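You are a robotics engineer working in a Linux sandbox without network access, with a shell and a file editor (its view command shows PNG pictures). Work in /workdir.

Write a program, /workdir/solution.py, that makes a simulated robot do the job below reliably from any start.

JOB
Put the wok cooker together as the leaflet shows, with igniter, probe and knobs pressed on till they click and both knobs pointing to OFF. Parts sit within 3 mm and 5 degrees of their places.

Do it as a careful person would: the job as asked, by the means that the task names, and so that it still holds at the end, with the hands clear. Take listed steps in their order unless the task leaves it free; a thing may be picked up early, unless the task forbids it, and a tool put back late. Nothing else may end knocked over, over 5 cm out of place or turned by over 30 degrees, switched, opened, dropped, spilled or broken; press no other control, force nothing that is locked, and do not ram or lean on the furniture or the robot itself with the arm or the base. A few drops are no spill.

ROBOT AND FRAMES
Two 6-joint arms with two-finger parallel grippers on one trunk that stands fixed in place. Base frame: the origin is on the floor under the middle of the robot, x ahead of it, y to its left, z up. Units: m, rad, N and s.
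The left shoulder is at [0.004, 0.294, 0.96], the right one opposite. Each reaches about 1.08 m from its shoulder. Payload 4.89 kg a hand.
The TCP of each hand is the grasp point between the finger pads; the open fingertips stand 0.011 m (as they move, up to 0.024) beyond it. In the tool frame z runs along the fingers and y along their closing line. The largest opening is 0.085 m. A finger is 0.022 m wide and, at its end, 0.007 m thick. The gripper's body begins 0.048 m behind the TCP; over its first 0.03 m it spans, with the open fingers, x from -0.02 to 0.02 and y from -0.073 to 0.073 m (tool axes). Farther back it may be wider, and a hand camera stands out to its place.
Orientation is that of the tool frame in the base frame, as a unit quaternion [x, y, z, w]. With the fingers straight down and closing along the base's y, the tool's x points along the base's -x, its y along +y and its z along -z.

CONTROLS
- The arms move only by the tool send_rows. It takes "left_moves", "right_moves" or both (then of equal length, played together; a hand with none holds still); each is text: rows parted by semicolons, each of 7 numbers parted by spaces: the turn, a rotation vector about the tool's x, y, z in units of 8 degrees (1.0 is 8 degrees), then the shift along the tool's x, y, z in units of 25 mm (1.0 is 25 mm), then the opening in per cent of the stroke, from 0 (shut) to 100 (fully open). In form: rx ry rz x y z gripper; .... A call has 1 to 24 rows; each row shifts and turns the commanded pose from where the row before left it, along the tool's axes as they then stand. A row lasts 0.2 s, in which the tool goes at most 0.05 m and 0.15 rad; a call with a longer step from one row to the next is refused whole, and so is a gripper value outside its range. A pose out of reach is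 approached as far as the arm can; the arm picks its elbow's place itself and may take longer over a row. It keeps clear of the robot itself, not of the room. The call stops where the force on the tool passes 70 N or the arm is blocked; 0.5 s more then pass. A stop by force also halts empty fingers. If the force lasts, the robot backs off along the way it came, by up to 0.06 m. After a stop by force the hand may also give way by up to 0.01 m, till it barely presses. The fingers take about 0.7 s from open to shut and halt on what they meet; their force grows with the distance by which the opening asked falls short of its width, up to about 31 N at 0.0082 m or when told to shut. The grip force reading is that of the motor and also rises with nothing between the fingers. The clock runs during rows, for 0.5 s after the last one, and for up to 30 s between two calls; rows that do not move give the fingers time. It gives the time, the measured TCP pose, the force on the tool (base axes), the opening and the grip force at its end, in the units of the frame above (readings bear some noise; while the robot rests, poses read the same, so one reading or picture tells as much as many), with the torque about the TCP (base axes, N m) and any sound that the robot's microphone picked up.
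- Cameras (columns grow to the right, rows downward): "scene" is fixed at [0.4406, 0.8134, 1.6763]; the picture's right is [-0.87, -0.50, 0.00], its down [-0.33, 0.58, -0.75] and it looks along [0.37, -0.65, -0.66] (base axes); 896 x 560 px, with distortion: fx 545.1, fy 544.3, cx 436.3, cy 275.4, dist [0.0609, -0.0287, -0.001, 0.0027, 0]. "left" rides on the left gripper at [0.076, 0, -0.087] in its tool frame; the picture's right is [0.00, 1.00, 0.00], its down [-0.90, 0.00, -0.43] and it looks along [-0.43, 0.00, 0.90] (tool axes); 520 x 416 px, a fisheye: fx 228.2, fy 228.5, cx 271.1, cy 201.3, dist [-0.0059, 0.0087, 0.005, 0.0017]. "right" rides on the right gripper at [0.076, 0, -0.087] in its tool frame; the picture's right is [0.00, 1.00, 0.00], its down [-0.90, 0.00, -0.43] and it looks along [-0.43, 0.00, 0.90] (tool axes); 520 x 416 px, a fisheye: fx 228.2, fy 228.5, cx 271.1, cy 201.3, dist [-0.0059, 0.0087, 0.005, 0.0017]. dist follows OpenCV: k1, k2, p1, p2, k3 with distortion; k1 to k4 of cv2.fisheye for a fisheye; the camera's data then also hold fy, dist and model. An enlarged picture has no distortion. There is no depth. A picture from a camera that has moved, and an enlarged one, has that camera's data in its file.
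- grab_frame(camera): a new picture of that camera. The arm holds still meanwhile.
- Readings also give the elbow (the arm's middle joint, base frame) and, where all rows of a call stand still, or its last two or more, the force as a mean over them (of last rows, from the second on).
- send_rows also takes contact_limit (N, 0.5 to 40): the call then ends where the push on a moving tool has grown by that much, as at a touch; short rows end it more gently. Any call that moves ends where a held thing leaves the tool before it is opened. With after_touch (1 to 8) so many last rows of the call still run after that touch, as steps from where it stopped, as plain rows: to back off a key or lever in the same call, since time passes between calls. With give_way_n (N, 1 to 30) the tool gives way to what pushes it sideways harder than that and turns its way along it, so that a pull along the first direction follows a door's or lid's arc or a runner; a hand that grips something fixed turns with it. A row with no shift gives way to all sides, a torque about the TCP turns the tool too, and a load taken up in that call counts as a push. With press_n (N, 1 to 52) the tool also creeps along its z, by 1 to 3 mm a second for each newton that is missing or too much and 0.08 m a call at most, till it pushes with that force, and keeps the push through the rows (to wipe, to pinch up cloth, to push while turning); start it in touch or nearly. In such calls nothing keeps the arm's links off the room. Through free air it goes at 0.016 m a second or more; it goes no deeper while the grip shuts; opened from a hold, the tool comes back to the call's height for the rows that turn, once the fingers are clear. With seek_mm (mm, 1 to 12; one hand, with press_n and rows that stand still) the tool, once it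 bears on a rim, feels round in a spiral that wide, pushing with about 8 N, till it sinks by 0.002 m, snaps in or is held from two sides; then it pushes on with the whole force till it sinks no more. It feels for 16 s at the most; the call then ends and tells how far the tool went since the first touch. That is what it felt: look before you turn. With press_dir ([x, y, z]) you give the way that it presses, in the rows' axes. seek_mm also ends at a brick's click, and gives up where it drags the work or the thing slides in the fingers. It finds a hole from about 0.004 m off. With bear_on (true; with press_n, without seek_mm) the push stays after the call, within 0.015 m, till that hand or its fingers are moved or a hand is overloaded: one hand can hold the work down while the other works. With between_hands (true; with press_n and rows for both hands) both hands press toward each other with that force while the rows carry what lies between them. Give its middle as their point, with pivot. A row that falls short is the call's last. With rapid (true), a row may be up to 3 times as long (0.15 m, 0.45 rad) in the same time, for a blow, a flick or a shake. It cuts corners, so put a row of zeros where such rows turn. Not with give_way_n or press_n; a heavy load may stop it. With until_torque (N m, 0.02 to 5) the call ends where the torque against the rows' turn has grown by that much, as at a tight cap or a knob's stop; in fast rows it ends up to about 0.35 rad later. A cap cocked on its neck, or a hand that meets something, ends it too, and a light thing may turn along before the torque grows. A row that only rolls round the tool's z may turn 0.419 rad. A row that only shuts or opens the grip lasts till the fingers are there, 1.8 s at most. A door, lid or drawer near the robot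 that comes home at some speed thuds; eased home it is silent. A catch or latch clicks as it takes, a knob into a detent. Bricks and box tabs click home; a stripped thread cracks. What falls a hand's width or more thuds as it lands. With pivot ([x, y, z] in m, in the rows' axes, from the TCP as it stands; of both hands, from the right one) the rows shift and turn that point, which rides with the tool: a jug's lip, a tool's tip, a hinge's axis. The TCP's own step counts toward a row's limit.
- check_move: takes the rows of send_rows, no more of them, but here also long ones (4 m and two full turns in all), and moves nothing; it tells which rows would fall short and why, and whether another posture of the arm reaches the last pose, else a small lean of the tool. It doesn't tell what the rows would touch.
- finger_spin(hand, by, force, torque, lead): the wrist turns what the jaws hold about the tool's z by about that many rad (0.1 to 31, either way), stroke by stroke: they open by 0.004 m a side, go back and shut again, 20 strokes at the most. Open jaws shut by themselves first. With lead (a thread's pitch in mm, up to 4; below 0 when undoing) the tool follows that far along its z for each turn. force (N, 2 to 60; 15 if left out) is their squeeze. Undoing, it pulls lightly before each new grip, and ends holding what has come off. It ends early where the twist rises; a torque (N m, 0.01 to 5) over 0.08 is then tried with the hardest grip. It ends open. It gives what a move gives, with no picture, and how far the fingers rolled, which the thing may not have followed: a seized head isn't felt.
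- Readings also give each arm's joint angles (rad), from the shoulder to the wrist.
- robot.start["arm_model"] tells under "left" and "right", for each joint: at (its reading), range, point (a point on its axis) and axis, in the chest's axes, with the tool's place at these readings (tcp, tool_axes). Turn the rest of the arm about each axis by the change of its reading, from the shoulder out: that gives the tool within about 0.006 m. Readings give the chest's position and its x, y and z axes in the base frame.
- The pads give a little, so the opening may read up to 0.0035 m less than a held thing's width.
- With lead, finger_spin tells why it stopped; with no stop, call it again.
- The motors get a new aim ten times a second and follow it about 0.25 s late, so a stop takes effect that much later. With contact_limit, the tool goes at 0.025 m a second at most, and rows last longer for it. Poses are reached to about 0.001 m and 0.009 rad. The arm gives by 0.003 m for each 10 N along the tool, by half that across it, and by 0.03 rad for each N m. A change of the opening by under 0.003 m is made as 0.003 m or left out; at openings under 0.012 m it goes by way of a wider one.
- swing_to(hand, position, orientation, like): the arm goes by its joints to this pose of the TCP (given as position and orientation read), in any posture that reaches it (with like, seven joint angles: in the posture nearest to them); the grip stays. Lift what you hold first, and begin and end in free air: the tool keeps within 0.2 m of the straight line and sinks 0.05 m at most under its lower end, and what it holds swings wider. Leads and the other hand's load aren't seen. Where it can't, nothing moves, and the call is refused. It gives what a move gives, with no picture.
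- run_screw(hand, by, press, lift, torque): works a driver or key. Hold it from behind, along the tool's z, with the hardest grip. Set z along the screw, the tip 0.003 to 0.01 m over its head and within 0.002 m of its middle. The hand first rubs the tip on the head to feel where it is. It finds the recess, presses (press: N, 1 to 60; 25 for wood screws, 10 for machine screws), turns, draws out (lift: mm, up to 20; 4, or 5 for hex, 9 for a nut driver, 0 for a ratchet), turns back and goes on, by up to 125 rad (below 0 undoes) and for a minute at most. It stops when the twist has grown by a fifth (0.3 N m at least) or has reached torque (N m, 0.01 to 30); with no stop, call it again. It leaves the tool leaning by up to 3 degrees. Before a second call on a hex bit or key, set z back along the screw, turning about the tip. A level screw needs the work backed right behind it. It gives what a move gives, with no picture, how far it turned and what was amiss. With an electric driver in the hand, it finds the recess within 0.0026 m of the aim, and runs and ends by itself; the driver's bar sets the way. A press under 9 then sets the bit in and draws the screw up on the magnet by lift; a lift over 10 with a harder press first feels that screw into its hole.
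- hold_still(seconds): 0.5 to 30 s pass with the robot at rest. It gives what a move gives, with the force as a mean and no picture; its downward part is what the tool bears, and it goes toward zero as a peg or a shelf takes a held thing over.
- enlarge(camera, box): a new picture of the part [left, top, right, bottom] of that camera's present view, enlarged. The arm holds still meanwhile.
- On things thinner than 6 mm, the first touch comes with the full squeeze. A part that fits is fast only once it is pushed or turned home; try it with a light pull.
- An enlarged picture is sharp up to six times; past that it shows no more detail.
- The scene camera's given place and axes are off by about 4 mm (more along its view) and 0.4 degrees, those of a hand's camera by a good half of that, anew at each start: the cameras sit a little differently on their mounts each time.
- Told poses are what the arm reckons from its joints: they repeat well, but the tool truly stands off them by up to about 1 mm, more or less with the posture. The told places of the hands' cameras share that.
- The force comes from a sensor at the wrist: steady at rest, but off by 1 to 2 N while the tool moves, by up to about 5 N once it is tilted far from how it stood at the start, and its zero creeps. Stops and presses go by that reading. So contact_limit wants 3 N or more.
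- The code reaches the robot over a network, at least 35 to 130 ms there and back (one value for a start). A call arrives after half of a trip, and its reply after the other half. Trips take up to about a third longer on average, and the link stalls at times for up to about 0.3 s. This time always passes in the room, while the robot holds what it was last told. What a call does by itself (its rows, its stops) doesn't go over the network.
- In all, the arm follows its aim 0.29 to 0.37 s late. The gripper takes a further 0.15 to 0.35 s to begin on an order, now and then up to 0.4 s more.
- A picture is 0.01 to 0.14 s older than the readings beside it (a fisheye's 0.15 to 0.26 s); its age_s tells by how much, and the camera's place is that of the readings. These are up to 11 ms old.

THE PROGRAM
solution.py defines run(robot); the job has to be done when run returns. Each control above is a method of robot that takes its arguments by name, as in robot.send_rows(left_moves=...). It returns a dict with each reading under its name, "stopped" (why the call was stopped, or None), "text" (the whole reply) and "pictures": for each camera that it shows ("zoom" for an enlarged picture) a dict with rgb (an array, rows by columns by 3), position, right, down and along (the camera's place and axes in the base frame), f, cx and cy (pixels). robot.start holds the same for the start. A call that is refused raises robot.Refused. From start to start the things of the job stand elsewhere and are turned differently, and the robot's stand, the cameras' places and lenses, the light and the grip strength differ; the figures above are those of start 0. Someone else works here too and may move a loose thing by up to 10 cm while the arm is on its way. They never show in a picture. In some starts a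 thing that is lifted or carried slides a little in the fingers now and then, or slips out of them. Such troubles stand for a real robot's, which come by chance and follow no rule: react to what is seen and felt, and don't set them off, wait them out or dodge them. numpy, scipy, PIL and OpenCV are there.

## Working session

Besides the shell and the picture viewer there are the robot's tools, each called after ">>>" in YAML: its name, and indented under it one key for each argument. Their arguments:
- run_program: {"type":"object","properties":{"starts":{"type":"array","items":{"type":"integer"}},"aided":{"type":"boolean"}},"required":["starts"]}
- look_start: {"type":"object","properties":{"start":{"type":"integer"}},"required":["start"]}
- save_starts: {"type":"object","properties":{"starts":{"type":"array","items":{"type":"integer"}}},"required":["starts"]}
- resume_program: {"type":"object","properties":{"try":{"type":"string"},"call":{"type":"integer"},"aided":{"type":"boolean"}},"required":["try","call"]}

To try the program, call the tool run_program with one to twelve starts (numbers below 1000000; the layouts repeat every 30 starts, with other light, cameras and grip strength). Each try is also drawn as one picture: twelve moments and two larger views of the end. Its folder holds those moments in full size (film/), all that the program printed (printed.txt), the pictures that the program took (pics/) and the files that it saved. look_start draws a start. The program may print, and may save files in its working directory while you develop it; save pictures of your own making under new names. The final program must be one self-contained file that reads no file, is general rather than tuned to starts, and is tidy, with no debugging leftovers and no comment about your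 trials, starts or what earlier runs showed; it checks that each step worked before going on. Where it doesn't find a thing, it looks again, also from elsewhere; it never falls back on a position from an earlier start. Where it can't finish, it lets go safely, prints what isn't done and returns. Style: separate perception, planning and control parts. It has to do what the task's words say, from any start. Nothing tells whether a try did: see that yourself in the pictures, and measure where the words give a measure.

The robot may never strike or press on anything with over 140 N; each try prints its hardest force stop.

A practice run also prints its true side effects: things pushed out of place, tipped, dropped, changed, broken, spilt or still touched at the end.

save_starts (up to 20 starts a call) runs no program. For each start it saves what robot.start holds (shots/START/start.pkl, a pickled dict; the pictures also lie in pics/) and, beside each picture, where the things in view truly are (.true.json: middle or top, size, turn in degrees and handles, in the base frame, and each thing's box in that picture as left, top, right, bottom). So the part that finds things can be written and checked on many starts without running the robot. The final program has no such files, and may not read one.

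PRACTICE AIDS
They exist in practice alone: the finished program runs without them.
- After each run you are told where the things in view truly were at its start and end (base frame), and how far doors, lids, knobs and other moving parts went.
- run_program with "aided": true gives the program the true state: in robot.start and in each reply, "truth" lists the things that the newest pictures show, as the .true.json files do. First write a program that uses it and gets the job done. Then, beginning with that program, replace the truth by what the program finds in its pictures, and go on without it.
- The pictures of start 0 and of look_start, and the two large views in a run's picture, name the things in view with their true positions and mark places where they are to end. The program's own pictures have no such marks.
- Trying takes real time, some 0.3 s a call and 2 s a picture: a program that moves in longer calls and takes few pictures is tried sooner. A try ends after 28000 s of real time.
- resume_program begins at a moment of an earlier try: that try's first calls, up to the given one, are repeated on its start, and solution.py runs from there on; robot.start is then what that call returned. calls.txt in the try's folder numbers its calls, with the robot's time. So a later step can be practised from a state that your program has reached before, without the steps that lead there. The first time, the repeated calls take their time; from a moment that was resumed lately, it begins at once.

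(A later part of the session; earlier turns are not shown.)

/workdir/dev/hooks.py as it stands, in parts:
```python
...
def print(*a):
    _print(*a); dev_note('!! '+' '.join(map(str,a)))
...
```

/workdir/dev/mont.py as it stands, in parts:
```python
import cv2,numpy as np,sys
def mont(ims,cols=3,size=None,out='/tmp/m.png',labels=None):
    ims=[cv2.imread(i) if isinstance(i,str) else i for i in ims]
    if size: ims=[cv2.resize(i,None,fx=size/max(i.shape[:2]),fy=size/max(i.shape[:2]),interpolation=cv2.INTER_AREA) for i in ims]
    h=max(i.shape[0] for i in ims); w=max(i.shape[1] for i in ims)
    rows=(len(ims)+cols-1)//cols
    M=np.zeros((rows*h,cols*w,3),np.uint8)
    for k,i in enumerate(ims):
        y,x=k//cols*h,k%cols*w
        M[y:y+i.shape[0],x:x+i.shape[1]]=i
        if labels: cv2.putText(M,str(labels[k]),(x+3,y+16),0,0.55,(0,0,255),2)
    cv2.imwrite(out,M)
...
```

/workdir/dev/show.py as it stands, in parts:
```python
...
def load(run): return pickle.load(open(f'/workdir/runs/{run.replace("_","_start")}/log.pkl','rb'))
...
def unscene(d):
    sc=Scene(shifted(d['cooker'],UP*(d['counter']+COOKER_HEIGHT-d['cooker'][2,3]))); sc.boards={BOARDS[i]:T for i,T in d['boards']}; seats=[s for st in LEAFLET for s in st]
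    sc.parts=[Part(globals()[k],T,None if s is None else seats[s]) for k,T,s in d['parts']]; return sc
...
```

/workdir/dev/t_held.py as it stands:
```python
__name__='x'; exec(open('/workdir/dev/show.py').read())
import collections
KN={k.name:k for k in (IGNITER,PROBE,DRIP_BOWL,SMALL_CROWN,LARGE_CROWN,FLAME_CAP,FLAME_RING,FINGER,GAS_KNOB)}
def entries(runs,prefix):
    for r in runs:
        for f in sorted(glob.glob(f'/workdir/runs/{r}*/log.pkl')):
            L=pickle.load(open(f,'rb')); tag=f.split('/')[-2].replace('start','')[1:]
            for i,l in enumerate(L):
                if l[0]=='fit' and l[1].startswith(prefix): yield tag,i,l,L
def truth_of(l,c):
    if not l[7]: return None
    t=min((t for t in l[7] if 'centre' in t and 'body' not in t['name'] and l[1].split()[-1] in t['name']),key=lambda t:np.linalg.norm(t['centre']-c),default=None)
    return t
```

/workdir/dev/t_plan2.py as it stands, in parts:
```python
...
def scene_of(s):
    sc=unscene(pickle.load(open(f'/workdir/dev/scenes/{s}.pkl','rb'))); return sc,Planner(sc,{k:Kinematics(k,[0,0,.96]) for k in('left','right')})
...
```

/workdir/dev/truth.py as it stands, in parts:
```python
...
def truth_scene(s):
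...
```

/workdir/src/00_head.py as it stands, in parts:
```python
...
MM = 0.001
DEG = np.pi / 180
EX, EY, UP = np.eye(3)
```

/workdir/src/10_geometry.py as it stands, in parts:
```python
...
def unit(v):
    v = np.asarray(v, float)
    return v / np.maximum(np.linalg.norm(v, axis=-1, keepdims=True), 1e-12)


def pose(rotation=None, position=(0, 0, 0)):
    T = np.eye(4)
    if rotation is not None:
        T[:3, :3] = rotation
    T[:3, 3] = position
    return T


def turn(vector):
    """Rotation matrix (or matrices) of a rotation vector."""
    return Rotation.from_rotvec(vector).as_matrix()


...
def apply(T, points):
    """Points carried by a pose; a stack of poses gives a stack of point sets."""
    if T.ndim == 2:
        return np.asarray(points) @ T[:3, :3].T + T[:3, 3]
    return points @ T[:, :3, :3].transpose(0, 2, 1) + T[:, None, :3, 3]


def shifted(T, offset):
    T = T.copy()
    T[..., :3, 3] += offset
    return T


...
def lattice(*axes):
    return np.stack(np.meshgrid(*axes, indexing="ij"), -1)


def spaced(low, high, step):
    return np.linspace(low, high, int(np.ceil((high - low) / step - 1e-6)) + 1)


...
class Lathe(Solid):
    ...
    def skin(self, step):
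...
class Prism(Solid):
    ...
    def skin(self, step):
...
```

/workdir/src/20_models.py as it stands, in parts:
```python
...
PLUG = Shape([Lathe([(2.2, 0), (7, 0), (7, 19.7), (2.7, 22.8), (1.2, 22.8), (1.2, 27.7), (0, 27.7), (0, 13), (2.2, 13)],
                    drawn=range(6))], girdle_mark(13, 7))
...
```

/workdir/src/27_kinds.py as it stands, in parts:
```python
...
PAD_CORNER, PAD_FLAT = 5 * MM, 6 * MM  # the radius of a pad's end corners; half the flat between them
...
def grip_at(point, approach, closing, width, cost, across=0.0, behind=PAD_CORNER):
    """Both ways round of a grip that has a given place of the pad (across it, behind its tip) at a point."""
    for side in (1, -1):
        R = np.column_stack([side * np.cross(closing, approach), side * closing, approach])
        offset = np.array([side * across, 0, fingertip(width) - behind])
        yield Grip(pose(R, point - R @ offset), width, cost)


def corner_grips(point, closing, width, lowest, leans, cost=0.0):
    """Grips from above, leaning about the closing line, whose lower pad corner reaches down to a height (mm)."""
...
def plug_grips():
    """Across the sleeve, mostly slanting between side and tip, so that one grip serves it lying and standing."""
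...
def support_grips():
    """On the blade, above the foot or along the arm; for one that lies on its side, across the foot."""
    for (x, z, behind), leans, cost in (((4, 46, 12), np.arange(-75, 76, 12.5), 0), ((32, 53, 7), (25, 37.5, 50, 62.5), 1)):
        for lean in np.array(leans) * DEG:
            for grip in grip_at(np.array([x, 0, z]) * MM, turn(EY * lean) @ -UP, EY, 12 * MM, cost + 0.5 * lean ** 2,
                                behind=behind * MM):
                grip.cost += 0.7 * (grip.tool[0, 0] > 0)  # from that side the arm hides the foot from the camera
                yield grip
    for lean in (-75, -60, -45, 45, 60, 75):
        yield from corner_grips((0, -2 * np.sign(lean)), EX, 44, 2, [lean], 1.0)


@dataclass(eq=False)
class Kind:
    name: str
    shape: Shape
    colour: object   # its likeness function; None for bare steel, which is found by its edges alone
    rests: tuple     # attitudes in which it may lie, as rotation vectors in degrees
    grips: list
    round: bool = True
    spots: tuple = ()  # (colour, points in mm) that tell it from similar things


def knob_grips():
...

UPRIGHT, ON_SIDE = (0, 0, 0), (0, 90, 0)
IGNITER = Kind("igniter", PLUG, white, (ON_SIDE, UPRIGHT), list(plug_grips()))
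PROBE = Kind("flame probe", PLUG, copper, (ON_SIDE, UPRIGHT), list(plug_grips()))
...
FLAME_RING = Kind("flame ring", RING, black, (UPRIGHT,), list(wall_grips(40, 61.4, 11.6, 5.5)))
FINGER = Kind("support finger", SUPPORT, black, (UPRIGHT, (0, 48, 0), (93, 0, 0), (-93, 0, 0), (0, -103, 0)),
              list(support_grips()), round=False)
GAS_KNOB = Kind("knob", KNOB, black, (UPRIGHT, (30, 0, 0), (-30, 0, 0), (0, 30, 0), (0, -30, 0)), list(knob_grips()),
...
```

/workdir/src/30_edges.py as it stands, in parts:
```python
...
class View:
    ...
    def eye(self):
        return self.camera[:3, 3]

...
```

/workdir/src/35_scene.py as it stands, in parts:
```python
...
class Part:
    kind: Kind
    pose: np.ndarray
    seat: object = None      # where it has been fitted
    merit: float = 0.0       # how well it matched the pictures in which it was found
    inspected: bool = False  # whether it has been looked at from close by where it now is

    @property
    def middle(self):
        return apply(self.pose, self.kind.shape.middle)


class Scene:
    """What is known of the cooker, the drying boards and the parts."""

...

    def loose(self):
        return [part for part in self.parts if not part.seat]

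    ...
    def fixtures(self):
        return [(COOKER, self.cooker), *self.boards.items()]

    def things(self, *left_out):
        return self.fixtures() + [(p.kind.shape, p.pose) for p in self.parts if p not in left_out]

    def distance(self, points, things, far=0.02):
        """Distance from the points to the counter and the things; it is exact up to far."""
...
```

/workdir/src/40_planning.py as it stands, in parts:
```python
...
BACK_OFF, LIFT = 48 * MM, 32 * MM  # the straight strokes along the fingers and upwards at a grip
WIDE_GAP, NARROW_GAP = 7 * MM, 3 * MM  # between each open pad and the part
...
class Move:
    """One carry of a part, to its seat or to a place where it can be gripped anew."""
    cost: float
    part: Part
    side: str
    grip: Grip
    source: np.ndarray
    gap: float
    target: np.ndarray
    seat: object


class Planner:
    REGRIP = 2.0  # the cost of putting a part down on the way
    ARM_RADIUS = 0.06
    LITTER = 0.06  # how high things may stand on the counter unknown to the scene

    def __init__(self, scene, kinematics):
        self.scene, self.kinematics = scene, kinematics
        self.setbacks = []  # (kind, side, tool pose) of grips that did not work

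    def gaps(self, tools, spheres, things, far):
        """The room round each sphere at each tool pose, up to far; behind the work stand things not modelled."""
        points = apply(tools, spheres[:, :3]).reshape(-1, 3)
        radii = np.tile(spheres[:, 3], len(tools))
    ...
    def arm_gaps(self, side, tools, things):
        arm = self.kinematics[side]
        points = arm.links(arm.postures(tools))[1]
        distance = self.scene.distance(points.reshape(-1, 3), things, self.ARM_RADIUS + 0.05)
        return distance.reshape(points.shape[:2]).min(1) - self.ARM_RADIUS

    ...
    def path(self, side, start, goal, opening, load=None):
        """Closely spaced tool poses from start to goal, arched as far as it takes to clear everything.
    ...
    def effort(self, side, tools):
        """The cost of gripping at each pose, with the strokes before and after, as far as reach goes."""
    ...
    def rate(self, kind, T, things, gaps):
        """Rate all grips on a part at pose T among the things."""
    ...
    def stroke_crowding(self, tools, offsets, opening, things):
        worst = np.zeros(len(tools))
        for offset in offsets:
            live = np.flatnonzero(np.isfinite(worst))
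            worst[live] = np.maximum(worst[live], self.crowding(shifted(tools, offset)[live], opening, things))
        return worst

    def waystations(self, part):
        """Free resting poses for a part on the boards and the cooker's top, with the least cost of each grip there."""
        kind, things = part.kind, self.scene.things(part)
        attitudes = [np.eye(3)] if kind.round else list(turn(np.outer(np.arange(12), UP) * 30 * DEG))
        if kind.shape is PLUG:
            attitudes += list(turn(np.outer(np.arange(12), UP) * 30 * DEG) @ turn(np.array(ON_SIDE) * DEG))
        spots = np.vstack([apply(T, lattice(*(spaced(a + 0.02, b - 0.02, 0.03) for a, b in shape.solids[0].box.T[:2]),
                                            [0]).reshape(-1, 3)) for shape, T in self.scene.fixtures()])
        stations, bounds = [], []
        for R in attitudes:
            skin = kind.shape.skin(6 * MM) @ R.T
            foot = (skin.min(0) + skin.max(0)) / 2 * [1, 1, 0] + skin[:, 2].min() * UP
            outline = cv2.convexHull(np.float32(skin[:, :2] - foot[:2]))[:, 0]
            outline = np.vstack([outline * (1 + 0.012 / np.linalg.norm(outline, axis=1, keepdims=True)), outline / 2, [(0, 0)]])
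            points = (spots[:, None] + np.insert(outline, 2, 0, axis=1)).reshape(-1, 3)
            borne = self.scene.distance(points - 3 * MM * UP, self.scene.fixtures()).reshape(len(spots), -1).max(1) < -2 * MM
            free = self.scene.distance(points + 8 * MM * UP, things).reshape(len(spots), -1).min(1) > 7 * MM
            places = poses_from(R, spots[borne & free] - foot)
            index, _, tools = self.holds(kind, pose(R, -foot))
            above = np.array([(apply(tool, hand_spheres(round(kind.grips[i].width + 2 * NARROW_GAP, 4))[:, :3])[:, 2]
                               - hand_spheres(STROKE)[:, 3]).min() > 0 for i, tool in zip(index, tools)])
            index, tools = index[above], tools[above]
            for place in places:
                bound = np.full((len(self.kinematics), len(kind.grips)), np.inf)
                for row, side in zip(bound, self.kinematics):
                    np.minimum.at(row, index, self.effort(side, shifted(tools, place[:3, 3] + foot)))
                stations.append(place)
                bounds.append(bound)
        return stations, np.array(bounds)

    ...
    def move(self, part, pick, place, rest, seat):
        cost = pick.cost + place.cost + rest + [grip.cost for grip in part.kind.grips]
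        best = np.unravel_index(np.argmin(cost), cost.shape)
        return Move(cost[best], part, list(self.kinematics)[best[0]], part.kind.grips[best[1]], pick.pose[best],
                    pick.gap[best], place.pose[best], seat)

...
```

```bash
cd /workdir && cat dev/t_plan2.py dev/hooks.py dev/build.py dev/mk_scenes.py
```

```text
exec(open('/workdir/dev/t_held.py').read())
def scene_of(s):
    sc=unscene(pickle.load(open(f'/workdir/dev/scenes/{s}.pkl','rb'))); return sc,Planner(sc,{k:Kinematics(k,[0,0,.96]) for k in('left','right')})
if 'plan2' in sys.argv[0]:
  for s in [int(a) for a in sys.argv[1:]] or sorted(int(f.split('/')[-1][:-4]) for f in glob.glob('/workdir/dev/scenes/*.pkl')):
    sc,pl=scene_of(s); out=[]; t0=time.time()
    for step in LEAFLET:
        for _ in range(14):
            seats=sorted([x for x in step if not any(p.seat is x for p in sc.parts)],key=lambda x:-(sc.cooker@x.place)[0,3])
            if not seats: break
            parts=[p for p in sc.loose() if any(p.kind is x.kind for x in seats)]
            m=seats[0].kind is FINGER and pl.best_move(parts,seats[:1]) or pl.best_move(parts,seats)
            if m is None:
                n=pl.best_nudge(parts) if hasattr(pl,'best_nudge') else None
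                if n: out.append(f'NUDGE({n.part.kind.name[-5:]} {(n.shift*1000).round()} c{n.cost:.1f})'); n.part.pose=shifted(n.part.pose,n.shift); continue
                out.append('!!NONE '+','.join(f'{p.kind.name[-6:]} t{np.degrees(np.arccos(p.pose[2,2])):.0f} pick{pl.rate(p.kind,p.pose,sc.things(p),[WIDE_GAP,NARROW_GAP]).cost.min():.1f}' for p in parts))
                for p in parts: x=[x for x in seats if x.kind is p.kind][0]; seats.remove(x); p.seat=x; p.pose=sc.cooker@x.place
                break
            if m.cost>2.5 or not m.seat: out.append(f"{m.part.kind.name.split()[-1][:4]}{'' if m.seat else '>'} {m.cost:.1f}")
            m.part.pose,m.part.seat=m.target,m.seat
    print(s,' | '.join(out),f'{time.time()-t0:.0f}s',flush=True)
# ---- development hooks
import pickle, time, traceback, os
LOG=[]; TXT=open('log.txt','w'); STATE=dict(clock=0.0,truth=None,n=0)
np.set_printoptions(linewidth=200,suppress=True)
def dev_note(s):
    TXT.write(f"[{STATE['clock']:.0f}] {s}\n"); TXT.flush()
def dev_reply(arm,reply,options,n,miss):
    STATE['clock']=reply['clock']
    extra={k:v for k,v in reply.items() if not k.startswith(('left_','right_','chest','stopped')) and 'joints allow' not in k and 'first touch' not in k and k not in('text','pictures','clock','truth')}
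    stop=reply['stopped'] or ''
    if 'changed by as much' in stop: stop='touch'
    if 'it sank and bears' in stop: stop='sank'
    if options.get('contact_limit',4)>4 or 'seek_mm' in options or stop or miss>0.003 or extra:
        dev_note(f"   {arm.side[0]} n{n} {'seek' if 'seek_mm' in options else options.get('contact_limit','')} miss {miss*1000:.1f} F{arm.force.round(0)} w{arm.width*1000:.1f} {stop} {extra or ''}")
    LOG.append(('reply',reply['clock'],reply['text']))
def dev_truth(reply):
    STATE['truth']=reply.get('truth')
def _pack(v):
    return dict(jpg=cv2.imencode('.png',v.rgb[...,::-1])[1].tobytes(),f=v.f,cx=v.centre[0],cy=v.centre[1],camera=v.camera,hand=v.hand,distance=v.distance)
_packed={}
def _views(views):
    for v in views:
        if not hasattr(v,'pk'): v.pk=_pack(v)
    return [v.pk for v in views]
def _shape_name(shape):
    return [k for k,v in globals().items() if v is shape][0]
def _kind_name(kind):
    return [k for k,v in globals().items() if v is kind][0]
def _scene():
    sc=STATE['job'].scene
    seats=[s for step in LEAFLET for s in step]
    return dict(cooker=sc.cooker.copy(),counter=sc.counter,boards=[(BOARDS.index(b),T.copy()) for b,T in sc.boards.items()],parts=[(_kind_name(p.kind),p.pose.copy(),seats.index(p.seat) if p.seat else None) for p in sc.parts])
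def dev_fit(name,shape,fit,views,was=None):
    s=f"#{len(LOG)} {name}: c{fit.contour:.2f} s{fit.support:.2f} n{fit.count}"
    if was is not None: s+=f" mv{((apply(fit.pose,shape.middle)-apply(was,shape.middle))*1000).round(1)} tn{np.degrees(turn_vector(fit.pose[:3,:3]@was[:3,:3].T)).round(1)}"
    if STATE['truth']:
        c=apply(fit.pose,shape.middle); key='body' if shape is COOKER else name.split()[-1]
        if shape is COOKER: c=apply(fit.pose,np.array([-0.0168,0,-0.017]))
        t=min((t for t in STATE['truth'] if 'centre' in t and key in t['name']),key=lambda t:np.linalg.norm(t['centre']-c),default=None)
        if t: s+=f" | {((t['centre']-c)*1000).round(1)} t{t['tilt']}"
    dev_note(s); LOG.append(('fit',name,_shape_name(shape),fit.pose,was,_views(views),_scene(),STATE['truth']))
def dev_found(name,found,views,scene):
    dev_note(f"#{len(LOG)} {name}: "+' | '.join(f"{p.kind.name.split()[-1]} {p.merit:.2f} {p.middle.round(3)} t{np.degrees(np.arccos(min(1,p.pose[2,2]))):.0f}" for p in found))
    LOG.append(('found',name,_views(views),_scene()))
def dev_move(m):
    a,b=m.source@m.grip.tool,m.target@m.grip.tool
    dev_note(f"== {m.part.kind.name}{'' if m.seat else ' >>'} {m.side} cost {m.cost:.1f} tilt {np.degrees(np.arccos(min(1,-a[2,2]))):.0f}/{np.degrees(np.arccos(min(1,-b[2,2]))):.0f} gap {m.gap*1000:.0f} grip {m.part.kind.grips.index(m.grip) if False else [g is m.grip for g in m.part.kind.grips].index(True)}")
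_print=print
def print(*a):
    _print(*a); dev_note('!! '+' '.join(map(str,a)))
def dev_run(robot,Job):
    t0=time.time()
    try:
        STATE['job']=job=Job(robot); job.run()
    except Exception:
        print(traceback.format_exc())
    pickle.dump(LOG,open('log.pkl','wb'))
    _print(f"clock {STATE['clock']:.0f} real {time.time()-t0:.0f} cpu {time.process_time():.0f}")
import sys,glob
final='final' in sys.argv
src=''.join(open(f).read() for f in sorted(glob.glob('/workdir/src/*.py')))
if final: src=''.join(l for l in src.splitlines(True) if '#DEV' not in l)
else:
    src+='\n\n'+open('/workdir/dev/hooks.py').read()
    for extra in sys.argv[1:]: src+='\n\n'+(open(extra).read() if extra.endswith('.py') else extra)+'\n'
compile(src,'solution.py','exec'); open('/workdir/solution.py','w').write(src); print('built',len(src.splitlines()))
"""detected scenes of all logged surveys -> dev/scenes/LAYOUT.pkl"""
import os; os.makedirs('/workdir/dev/scenes',exist_ok=True)
exec(open('/workdir/dev/t_survey.py').read())
def pack(sc): return dict(cooker=sc.cooker,counter=sc.counter,boards=[(BOARDS.index(b),T) for b,T in sc.boards.items()],parts=[([k for k,v in globals().items() if v is p.kind][0],p.pose,None) for p in sc.parts])
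if sys.argv[1]=='007':
    got={}
    for tag,side,vs,sc,s in cases(['left','right'],['007_'+a for a in sys.argv[2:]]):
        sc=got.setdefault(s,sc); sign=1 if side=='left' else -1; c=sc.middle+np.array([(-0.28,0.1*sign,0),(0.2,0.62*sign,0)])
        Search(sc,vs,c.min(0),c.max(0),(sc.counter,sc.counter+BOARD_HEIGHT)).find(Lookout.BOARD_LOADS[side=='right'],0.7)
        pickle.dump(pack(sc),open(f'/workdir/dev/scenes/{s}.pkl','wb'))
else:
    for f in sorted(glob.glob(f'/workdir/runs/{sys.argv[1]}*/log.pkl')):
        L=pickle.load(open(f,'rb')); k=[i for i,l in enumerate(L) if l[0]=='fit' and l[1].startswith('pick')]
        d=[l[3] for l in L[:k[0] if k else None] if l[0]=='found'][-1]
        if len(d['parts'])==13: pickle.dump(d,open(f"/workdir/dev/scenes/{int(f.split('/')[-2][9:])%30}.pkl",'wb'))
```

```bash
cd /workdir && cat dev/t_held.py | head -40; cat dev/show.py; cat dev/truth.py; python3 - <<'E'
import json,glob
for s in range(30):
    f=glob.glob(f'/workdir/shots/{s}/**/*scene*.true.json',recursive=True)
    d=json.load(open(f[0]))
    d=d if isinstance(d,list) else d.get('things',d)
    print(s,[(t['name'][:14],t.get('tilt')) for t in d if t.get('tilt',0) and t.get('tilt',0)>4 and 'ignit' not in t['name'] and 'probe' not in t['name']])
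E
```

```text
__name__='x'; exec(open('/workdir/dev/show.py').read())
import collections
KN={k.name:k for k in (IGNITER,PROBE,DRIP_BOWL,SMALL_CROWN,LARGE_CROWN,FLAME_CAP,FLAME_RING,FINGER,GAS_KNOB)}
def entries(runs,prefix):
    for r in runs:
        for f in sorted(glob.glob(f'/workdir/runs/{r}*/log.pkl')):
            L=pickle.load(open(f,'rb')); tag=f.split('/')[-2].replace('start','')[1:]
            for i,l in enumerate(L):
                if l[0]=='fit' and l[1].startswith(prefix): yield tag,i,l,L
def truth_of(l,c):
    if not l[7]: return None
    t=min((t for t in l[7] if 'centre' in t and 'body' not in t['name'] and l[1].split()[-1] in t['name']),key=lambda t:np.linalg.norm(t['centre']-c),default=None)
    return t
"""show.py run_start idx idx ... : montage of logged fits"""
exec(open('/workdir/dev/env.py').read())
def load(run): return pickle.load(open(f'/workdir/runs/{run.replace("_","_start")}/log.pkl','rb'))
def unpack(p):
    rgb=cv2.imdecode(np.frombuffer(p['jpg'],np.uint8),1)[...,::-1].copy()
    return View(dict(rgb=rgb,f=p['f'],cx=p['cx'],cy=p['cy']),p['camera'],p['hand'],p['distance'])
def unscene(d):
    sc=Scene(shifted(d['cooker'],UP*(d['counter']+COOKER_HEIGHT-d['cooker'][2,3]))); sc.boards={BOARDS[i]:T for i,T in d['boards']}; seats=[s for st in LEAFLET for s in st]
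    sc.parts=[Part(globals()[k],T,None if s is None else seats[s]) for k,T,s in d['parts']]; return sc
if __name__=='__main__':
    ims=[]; size=380; cols=4
    for a in sys.argv[1:]:
        if '_' in a: L=load(a); continue
        if a[0]=='s': size=int(a[1:]); continue
        if a[0]=='c': cols=int(a[1:]); continue
        raw=a.endswith('r'); a=a.rstrip('r'); i,_,sel=a.partition(':'); l=L[int(i)]
        vs=l[5] if l[0]=='fit' else l[2]
        if sel: vs=[vs[int(k)] for k in sel]
        for p in vs:
            v=unpack(p); im=gam(v.rgb[...,::-1]).copy()
            if raw: pass
            elif l[0]=='fit': overlay(globals()[l[2]],l[3],v,.002,im=im)
            else:
                for q in unscene(l[3]).parts: overlay(q.kind.shape,q.pose,v,.003,im=im)
            cv2.putText(im,a+' '+l[1],(5,22),0,.7,(0,255,255),2); ims.append(im)
    mont(ims,min(cols,len(ims)),size)
def kind_of(name):
    for k,v in {'igniter':IGNITER,'probe':PROBE,'bowl':DRIP_BOWL,'brass':SMALL_CROWN,'grey':LARGE_CROWN,'cap':FLAME_CAP,'flame ring':FLAME_RING,'support':FINGER,'knob':GAS_KNOB}.items():
        if k in name: return v
def truth_things(s):
    T={}
    for f in glob.glob(f'/workdir/shots/{s}/pics/*.true.json'):
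        for t in json.load(open(f))['things']: T[(t['name'],tuple(t.get('centre',())))]=t
    return list(T.values())
def truth_scene(s):
    tr=truth_things(s); b=[t for t in tr if 'body' in t['name']][0]
    R=turn(UP*(b['yaw']+90)*DEG); sc=Scene(pose(R,np.array([*b['centre'][:2],0.962])+R@EX*0.0168))
    for t in tr:
        if 'board' in t['name']:
            sc.boards[BOARDS[0 if 'large' in t['name'] else 1]]=pose(turn(UP*(t['yaw']+(90 if t['size'][0]>t['size'][1] else 0))*DEG),[*t['centre'][:2],0.912])
    for t in tr:
        k=kind_of(t['name'])
        if not k: continue
        yaw=t['yaw']+(180 if k is FINGER else 90 if k is GAS_KNOB else 0); R=turn(UP*yaw*DEG); c=np.array(t['centre'])
        if t['tilt']>3:
            best=None
            for a in range(0,360,10):
                ax=turn(UP*a*DEG)@EX
                if k.shape is PLUG: Q=R@turn(EY*90*DEG)
                else: Q=turn(ax*t['tilt']*DEG)@R
                P=pose(Q,c-Q@k.shape.middle); g=sc.distance(apply(P,k.shape.skin(.004)),sc.fixtures()); u=abs(g.min())+unrest(sc,k,P)
                if best is None or u<best[0]: best=(u,P)
            P=best[1]
        else: P=pose(R,c-R@k.shape.middle)
        sc.parts.append(Part(k,P))
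    return sc,tr
0 []
1 [('small brass cr', 26), ('black gas knob', 30)]
2 []
3 []
4 [('large grey cro', 12)]
5 [('black flame ca', 38)]
6 [('black flame ca', 38), ('wok support fi', 90)]
7 [('wok support fi', 47)]
8 []
9 [('small brass cr', 28)]
10 [('wok support fi', 95), ('wok support fi', 45)]
11 [('small brass cr', 32), ('wok support fi', 95), ('black gas knob', 28)]
12 [('black gas knob', 30)]
13 [('small brass cr', 34), ('wok support fi', 95), ('wok support fi', 93)]
14 [('wok support fi', 92), ('black gas knob', 29)]
15 [('black gas knob', 33)]
16 [('black gas knob', 36)]
17 [('black gas knob', 30)]
18 [('wok support fi', 95)]
19 []
20 [('wok support fi', 44)]
21 []
22 []
23 []
24 [('black gas knob', 29)]
25 [('wok support fi', 44)]
26 [('small brass cr', 34)]
27 [('wok support fi', 90), ('black gas knob', 32)]
28 []
29 []
```

```bash
cd /workdir && python3 - <<'E'
import re
p='src/27_kinds.py'; s=open(p).read()
old=s[s.index("    for lean in (-75, -60, -45, 45, 60, 75):"):s.index("@dataclass(eq=False)\nclass Kind")]
new='''    slant = turn(EY * 9.85 * DEG)
    for lean in np.array([-70, -60, -50, -42, 42, 50, 60, 70]) * DEG:
        side = -np.sign(lean) * (1.5 - PAD_FLAT / MM * (np.cos(lean) - 1) + 3)
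        side = -np.sign(lean) * (PAD_FLAT / MM * np.cos(lean) - 0.5)
        yield from grip_at(np.array([-0.3, side, 29]) * MM, slant @ turn(EX * lean) @ -UP, slant @ EX, 30 * MM, 1.0)


'''
new=new.replace("        side = -np.sign(lean) * (1.5 - PAD_FLAT / MM * (np.cos(lean) - 1) + 3)\n","")
s=s.replace(old,new).replace("for one that lies on its side, across the foot.","for one that lies on its side, across the post.")
open(p,'w').write(s)
E
python3 dev/build.py; cat dev/env.py; (python3 dev/t_plan2.py 6 10 11 & python3 dev/t_plan2.py 13 14 27 17; wait)
```

```text
built 2223
"""load all src files + helpers for offline work"""
import sys,pickle,glob,time,json; sys.path.insert(0,'/workdir/dev')
from mont import mont
for _f in sorted(glob.glob('/workdir/src/*.py')): exec(compile(open(_f).read(),_f,'exec'))
np.set_printoptions(linewidth=200,suppress=True)
def campose(p):
    R=np.stack([p['right'],p['down'],p['along']],1); u,_,v=np.linalg.svd(R); return pose(u@v,p['position'])
def overlay(shape,T,view,step=0.0015,col=(0,0,255),im=None):
    if im is None: im=np.ascontiguousarray(view.rgb[...,::-1])
    i,P,t,o,c=visible_edges(shape,T,view,step)
    for u in view.project(P)[0]: cv2.circle(im,(int(u[0]*16),int(u[1]*16)),10,col,-1,cv2.LINE_AA,4)
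    return im
gam=lambda a,g=0.65:np.uint8(255*(a/255.)**g)
SURVEY=(4,5,6,7,10,11,13,14,17,20,25,27)
def survey(s):
    L=pickle.load(open(f'/workdir/runs/007_start{s}/log.pkl','rb'))
    mount={L[i]['side']:calibrate_mount(L[i]['pic'],inverse(L[i]['T'])@campose(L[i]['pic'])) for i in (1,10)}
    told={L[i]['side']:inverse(L[i]['T'])@campose(L[i]['pic']) for i in (1,10)}
    V=[]
    for l in L:
        tool=campose(l['pic'])@inverse(told[l['side']])
        V.append(View(l['pic'],tool@mount[l['side']],(tool,STROKE),0.4))
    seen={}
    for l in L:
        for t in l.get('truth') or []:
            if 'centre' in t: seen[(t['name'],tuple(t['centre']))]=t
    return V,list(seen.values())
6 prob 3.7 | !!NONE gniter t90 pickinf | fing> 2.5 | !!NONE finger t89 pickinf 3s
10 prob 2.7 2s
13 igni> 3.2 | prob> 3.3 | !!NONE finger t92 pick0.4 5s
11 prob> 3.2 | fing> 4.0 3s
14 prob> 5.1 | fing> 4.2 3s
27  2s
17  1s
```

```bash
cd /workdir && cat > dev/top.py <<'E'
"""top.py layout... : top-down plot of detected scenes"""
exec(open('/workdir/dev/t_plan2.py').read())
def topview(sc,extra=(),S=1100):
    im=np.full((int(.62*S),int(1.3*S),3),255,np.uint8); m=sc.middle
    def px(P): return np.c_[(0.65-(P[:,1]-m[1]))*S,(0.3-(P[:,0]-m[0]))*S].astype(int)
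    for sh,T in sc.things():
        P=apply(T,sh.skin(.003)); P=P[np.argsort(P[:,2])]
        for u,z in zip(px(P),P[:,2]):
            c=cv2.applyColorMap(np.uint8([[np.clip((z-.895)/.09*255,0,255)]]),cv2.COLORMAP_JET)[0,0]
            cv2.circle(im,tuple(u),2,tuple(map(int,c)),-1)
    for P in extra:
        for u in px(P): cv2.circle(im,tuple(u),2,(0,0,0),-1)
    cv2.putText(im,str(m.round(3)),(10,25),0,.7,(0,0,0),2)
    return im
if 'top' in sys.argv[0]:
    cv2.imwrite('/tmp/m.png',cv2.resize(np.vstack([topview(scene_of(int(a))[0]) for a in sys.argv[1:]]),None,fx=.8,fy=.8,interpolation=cv2.INTER_AREA))
E
python3 dev/top.py 6 13
```

```text
(no output)
```

View /tmp/m.png

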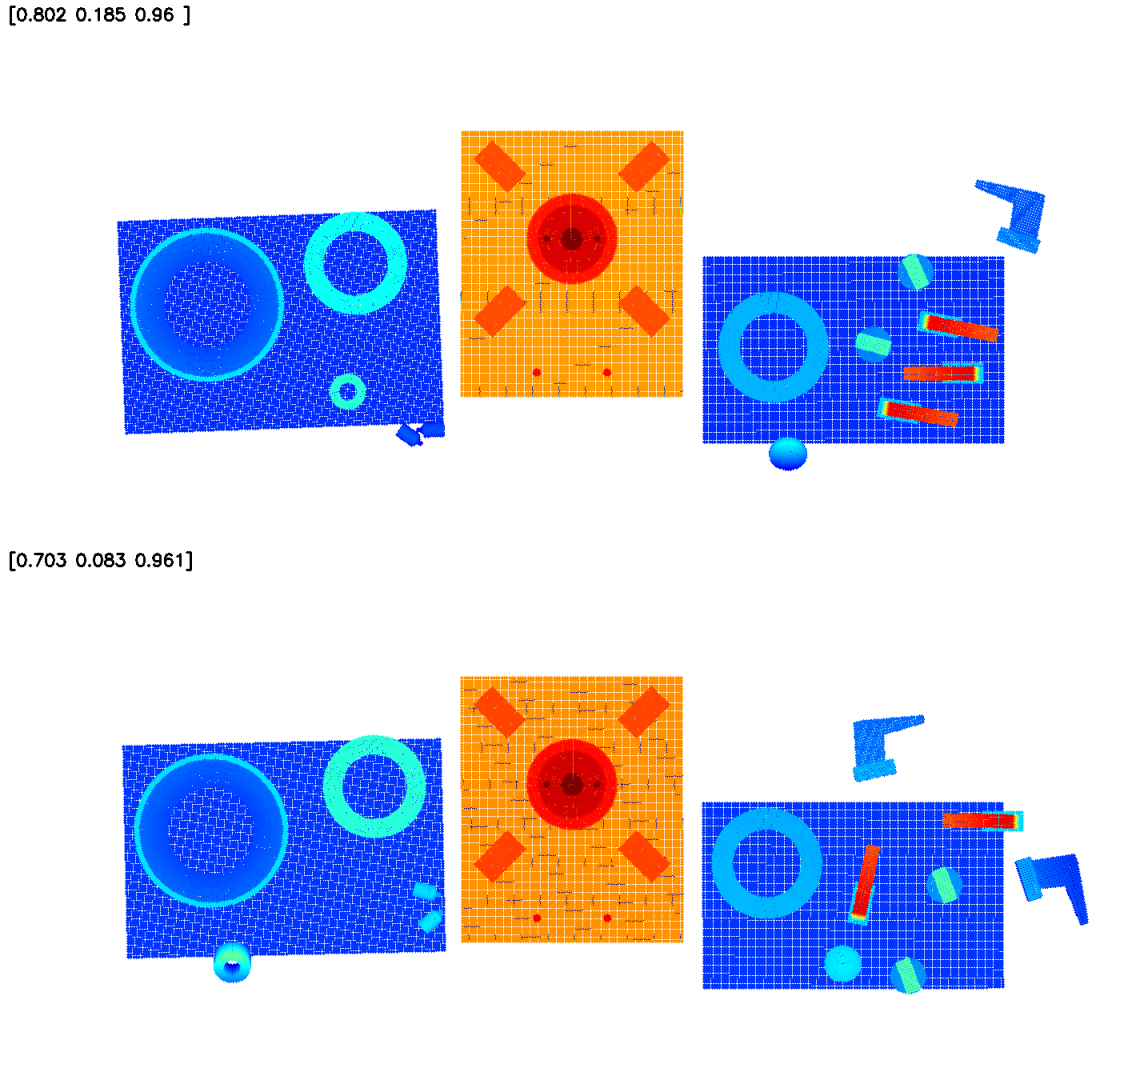

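```bash
cd /workdir && python3 - <<'E'
p='src/27_kinds.py'; s=open(p).read()
old=s[s.index("    for lean in np.array([-70, -60, -50, -42"):s.index("@dataclass(eq=False)\nclass Kind")]
new='''    for lean, side in itertools.product(np.array([42, 50, 60, 70, 90, 110, 130]) * DEG, (1, -1)):
        point = np.array([-0.3, side * (0.5 - PAD_FLAT / MM * abs(np.cos(lean))), 29]) * MM
        yield from grip_at(point, slant @ turn(EX * side * lean) @ -UP, slant @ EX, 30 * MM, 1.0)


'''
s=s.replace(old,new)
s=s.replace("""    spots: tuple = ()  # (colour, points in mm) that tell it from similar things
""","""    spots: tuple = ()  # (colour, points in mm) that tell it from similar things
    sides: tuple = ()  # the attitudes besides upright in which it lies on a flat top
""")
s=s.replace("UPRIGHT, ON_SIDE = (0, 0, 0), (0, 90, 0)","UPRIGHT, ON_SIDE, ON_FLANKS = (0, 0, 0), (0, 90, 0), ((94.5, 0, 0), (-94.5, 0, 0))")
s=s.replace("list(plug_grips()))","list(plug_grips()), sides=(ON_SIDE,))")
s=s.replace("(93, 0, 0), (-93, 0, 0), (0, -103, 0)),\n              list(support_grips()), round=False)","*ON_FLANKS, (0, -103, 0)),\n              list(support_grips()), round=False, sides=ON_FLANKS)")
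open(p,'w').write(s)
p='src/40_planning.py'; s=open(p).read()
old=s[s.index("        attitudes = [np.eye(3)] if kind.round"):s.index("        spots = np.vstack([apply(T, lattice(*(spaced(a + 0.02")]
new='''        headings = turn(np.outer(np.arange(12), UP) * 30 * DEG)
        attitudes = [np.eye(3)] if kind.round else list(headings)
        for R in (turn(np.array(side) * DEG) for side in kind.sides):
            if kind.round or R[2] @ part.pose[2, :3] > 0.5:
                attitudes += list(headings @ R)
'''
s=s.replace(old,new)
open(p,'w').write(s)
E
python3 dev/build.py; (python3 dev/t_plan2.py 6 10 11 & python3 dev/t_plan2.py 13 14 27 17; wait)
```

```text
built 2226
6 prob 3.7 | !!NONE gniter t90 pickinf | fing> 2.5 | fing> 8.0 5s
13 igni> 3.2 | prob> 3.3 | fing> 5.3 6s
10 prob 2.7 3s
14 prob> 5.1 | fing> 4.2 4s
11 prob> 3.2 | fing> 4.0 4s
27  2s
17  2s
```

```bash
cd /workdir && python3 - <<'E'
p='dev/t_plan2.py'; s=open(p).read()
s=s.replace("""    sc=unscene(pickle.load(open(f'/workdir/dev/scenes/{s}.pkl','rb'))); return""","""    sc=unscene(pickle.load(open(f'/workdir/dev/scenes/{s}.pkl','rb'))) if os.path.exists(f'/workdir/dev/scenes/{s}.pkl') else truth_scene(s)[0]; return""")
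s=s.replace("def scene_of","import os; exec(open('/workdir/dev/truth.py').read())\ndef scene_of")
s=s.replace("            parts=[p for p in sc.loose() if any(p.kind is x.kind for x in seats)]\n","            parts=[p for p in sc.loose() if any(p.kind is x.kind for x in seats)]\n            if not parts: out.append('unseen '+seats[0].kind.name); break\n")
open(p,'w').write(s)
E
(python3 dev/t_plan2.py 0 2 3 8 9 12 15 16 & python3 dev/t_plan2.py 18 21 22 23 24 26 28 29 ; wait) 2>&1 | sort -n
```

```text
0 fing> 2.1 2s
2 igni> 3.2 3s
3 prob 2.9 2s
8 fing> 3.1 | fing> 3.5 2s
9  1s
12 prob 2.7 2s
15  2s
16  2s
18  1s
21  1s
22 igni> 3.3 2s
23 fing> 2.3 1s
24 prob 2.9 2s
26  2s
28 igni> 3.3 | prob 4.6 3s
29  1s
```

```bash
cd /workdir && python3 - <<'E'
p='src/40_planning.py'; s=open(p).read()
s=s.replace('''    target: np.ndarray
    seat: object

''','''    target: np.ndarray
    seat: object
    pick_cost: float


@dataclass
class Nudge:
    """Shut fingertips rest on a lying plug and slide it lengthwise or roll it."""
    cost: float
    part: Part
    side: str
    tool: np.ndarray    # at the touch
    stroke: np.ndarray  # of the hand
    shift: np.ndarray   # of the plug

''')
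s=s.replace("pick.gap[best], place.pose[best], seat)","pick.gap[best], place.pose[best], seat, pick.cost[best])")
s=s.replace("    ARM_RADIUS = 0.06\n","    NUDGE = 0.4   # the cost of shifting a plug before it is gripped\n    ARM_RADIUS = 0.06\n")
s=s.rstrip('\n')+'''

    def can_shift(self, part, T, shift):
        """Whether a plug at pose T has a free way over level ground that is known to be there."""
        skin = apply(T, PLUG.skin(3 * MM))
        floor, things = skin[:, 2].min(), self.scene.things(part)
        flank = skin[skin[:, 2] > floor + 4 * MM]
        rooms = [self.scene.distance(flank + share * shift, things).min() for share in np.linspace(0, 1, 12)]
        end = apply(T, PLUG.middle) + shift
        ground = self.scene.distance(np.array([[*end[:2], floor - 4 * MM]]), things)[0]
        return min(rooms) > min(rooms[0], 0) - 0.7 * MM and ground < -2 * MM and end[0] > self.scene.front - 20 * MM

    def nudge(self, part, T, shift):
        """The best way to shift a plug that lies at pose T; its cost is infinite if there is none."""
        axis = unit(T[:3, 2] * [1, 1, 0])
        rolls = abs(shift @ axis) < 1 * MM
        stroke = shift * (1 + rolls)
        top = pose(np.column_stack([np.cross(axis, UP), axis, UP]), apply(T, 10 * MM * UP) + 7 * MM * UP - rolls * shift / 2)
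        grips = list(corner_grips((0, 0), EY, 0, 0, (0,) if rolls else (0, 42, -42, 54, -54)))
        tools = np.array([top @ pose(turn(EX * pitch * DEG), (0, 0, 0)) @ shifted(grip.tool, np.sign(pitch) * 6.5 * MM * EY)
                          for grip in grips for pitch in (0, 15, -15, 30, -30)])
        things = self.scene.things(part)
        offsets = [share * stroke - back * tools[:, :3, 2] for share in (0, 0.5, 1) for back in (0, 0.02, BACK_OFF)]
        cost = self.stroke_crowding(tools, offsets, 0, things) + self.NUDGE + 4 * np.linalg.norm(shift)
        cost = np.array([cost + np.maximum(self.effort(side, tools), self.effort(side, shifted(tools, stroke))) / 3
                         + np.where(self.arm_gaps(side, tools, things) < 0.015, np.inf, 0) for side in self.kinematics])
        side, best = np.unravel_index(np.argmin(cost), cost.shape)
        return Nudge(cost[side, best], part, list(self.kinematics)[side], tools[best], stroke, shift)

    def best_nudge(self, parts, limit):
        """The first of the nudges that make one of the lying plugs cheapest to grip, if that comes under limit."""
        best = None
        for part in parts:
            axis = part.pose[:3, 2]
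            if part.kind.shape is not PLUG or abs(axis[2]) > 0.3:
                continue
            along, aside = unit(axis * [1, 1, 0]), unit(np.cross(axis, UP))
            for slide, roll in itertools.product(sorted(range(-90, 91, 15), key=abs), (0, 7, -7, 12, -12)):
                T, nudges = part.pose, []
                for shift in (shift for shift in (slide * MM * along, roll * MM * aside) if shift.any()):
                    if not self.can_shift(part, T, shift):
                        break
                    nudges.append(self.nudge(part, T, shift))
                    T = shifted(T, shift)
                else:
                    cost = sum(nudge.cost for nudge in nudges)
                    if nudges and cost < limit:
                        cost += self.rate(part.kind, T, self.scene.things(part), [WIDE_GAP, NARROW_GAP]).cost.min()
                        if cost < limit:
                            best, limit = nudges[0], cost
        return best
'''
s=s.replace("top @ pose(turn(EX * pitch * DEG), (0, 0, 0)) @","top @ pose(turn(EX * pitch * DEG)) @")
open(p,'w').write(s)
p='src/35_scene.py'; s=open(p).read()
s=s.replace('''    def loose(self):
''','''    @property
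    def front(self):
        """How far towards the robot the counter is known to reach."""
        return min(apply(T, shape.skin(8 * MM))[:, 0].min() for shape, T in self.fixtures())

    def loose(self):
''')
open(p,'w').write(s)
p='dev/t_plan2.py'; s=open(p).read()
s=s.replace("""            if m is None:
                n=pl.best_nudge(parts) if hasattr(pl,'best_nudge') else None
                if n: out.append(f'NUDGE({n.part.kind.name[-5:]} {(n.shift*1000).round()} c{n.cost:.1f})'); n.part.pose=shifted(n.part.pose,n.shift); continue
""","""            n=pl.best_nudge(parts,m.pick_cost if m else np.inf) if m is None or m.pick_cost>1.5 else None
            if n: out.append(f'NUDGE({n.part.kind.name[-5:]} {(n.shift*1000).round()} c{n.cost:.1f} tilt{np.degrees(np.arccos(-n.tool[2,2])):.0f})'); n.part.pose=shifted(n.part.pose,n.shift); continue
            if m is None:
""").replace("{m.cost:.1f}\")","{m.cost:.1f}/{m.pick_cost:.1f}\")")
open(p,'w').write(s)
E
python3 dev/build.py; (python3 dev/t_plan2.py 4 14 28 & python3 dev/t_plan2.py 6 13 3 ; wait) 2>&1
```

```text
built 2292
4 !!NONE gniter t90 pickinf 3s
6 NUDGE(probe [-25. -37.   0.] c0.6 tilt0) | NUDGE(niter [  1. -30.  -0.] c0.5 tilt0) | fing> 2.5/0.0 | fing> 8.0/1.4 7s
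14 NUDGE(probe [-3. 12.  0.] c0.5 tilt0) | NUDGE(probe [-3. 12.  0.] c0.5 tilt0) | fing> 4.2/0.5 7s
13 igni> 3.2/0.1 | prob> 3.3/0.2 | fing> 5.3/0.4 5s
3 prob 2.9/0.7 2s
28 igni> 3.3/0.1 | NUDGE(probe [-12.   3.   0.] c0.5 tilt0) | prob 2.6/0.5 7s
```

```bash
cd /workdir && cat > /tmp/a.py <<'E'
exec(open('/workdir/dev/top.py').read())
sc,pl=scene_of(4)
p=[p for p in sc.parts if p.kind is IGNITER][0]
axis=p.pose[:3,2]; along,aside=unit(axis*[1,1,0]),unit(np.cross(axis,UP)); print(along,p.middle,sc.front)
for d in range(-90,91,15):
    if d: print(d,pl.can_shift(p,p.pose,d*MM*along),pl.nudge(p,p.pose,d*MM*along).cost, pl.rate(p.kind,shifted(p.pose,d*MM*along),sc.things(p),[WIDE_GAP,NARROW_GAP]).cost.min())
ims=[]
for s in (4,6,14):
    sc,pl=scene_of(s); im=topview(sc,S=2600); p=[p for p in sc.parts if p.kind is (IGNITER if s==4 else PROBE)][0].middle; m=sc.middle
    u,v=int((0.65-(p[1]-m[1]))*2600),int((0.3-(p[0]-m[0]))*2600); ims.append(np.pad(im,((250,250),(250,250),(0,0)))[v:v+500,u:u+500])
cv2.imwrite('/tmp/m.png',np.hstack(ims))
E
python3 /tmp/a.py
```

```text
[ 0.99782027 -0.06599026  0.        ] [0.64000661 0.16999998 0.90816601] 0.5492394597000994
-90 True inf 2.339395406433418
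-75 True inf inf
-60 True inf inf
-45 True inf inf
-30 True inf inf
-15 True inf inf
15 True 2.3162966272921706 inf
30 True 2.3762966272921706 inf
45 True 2.4362966272921707 inf
60 True 2.4962966272921707 inf
75 False 2.5562966272921703 inf
90 False 2.6162966272921704 inf
```

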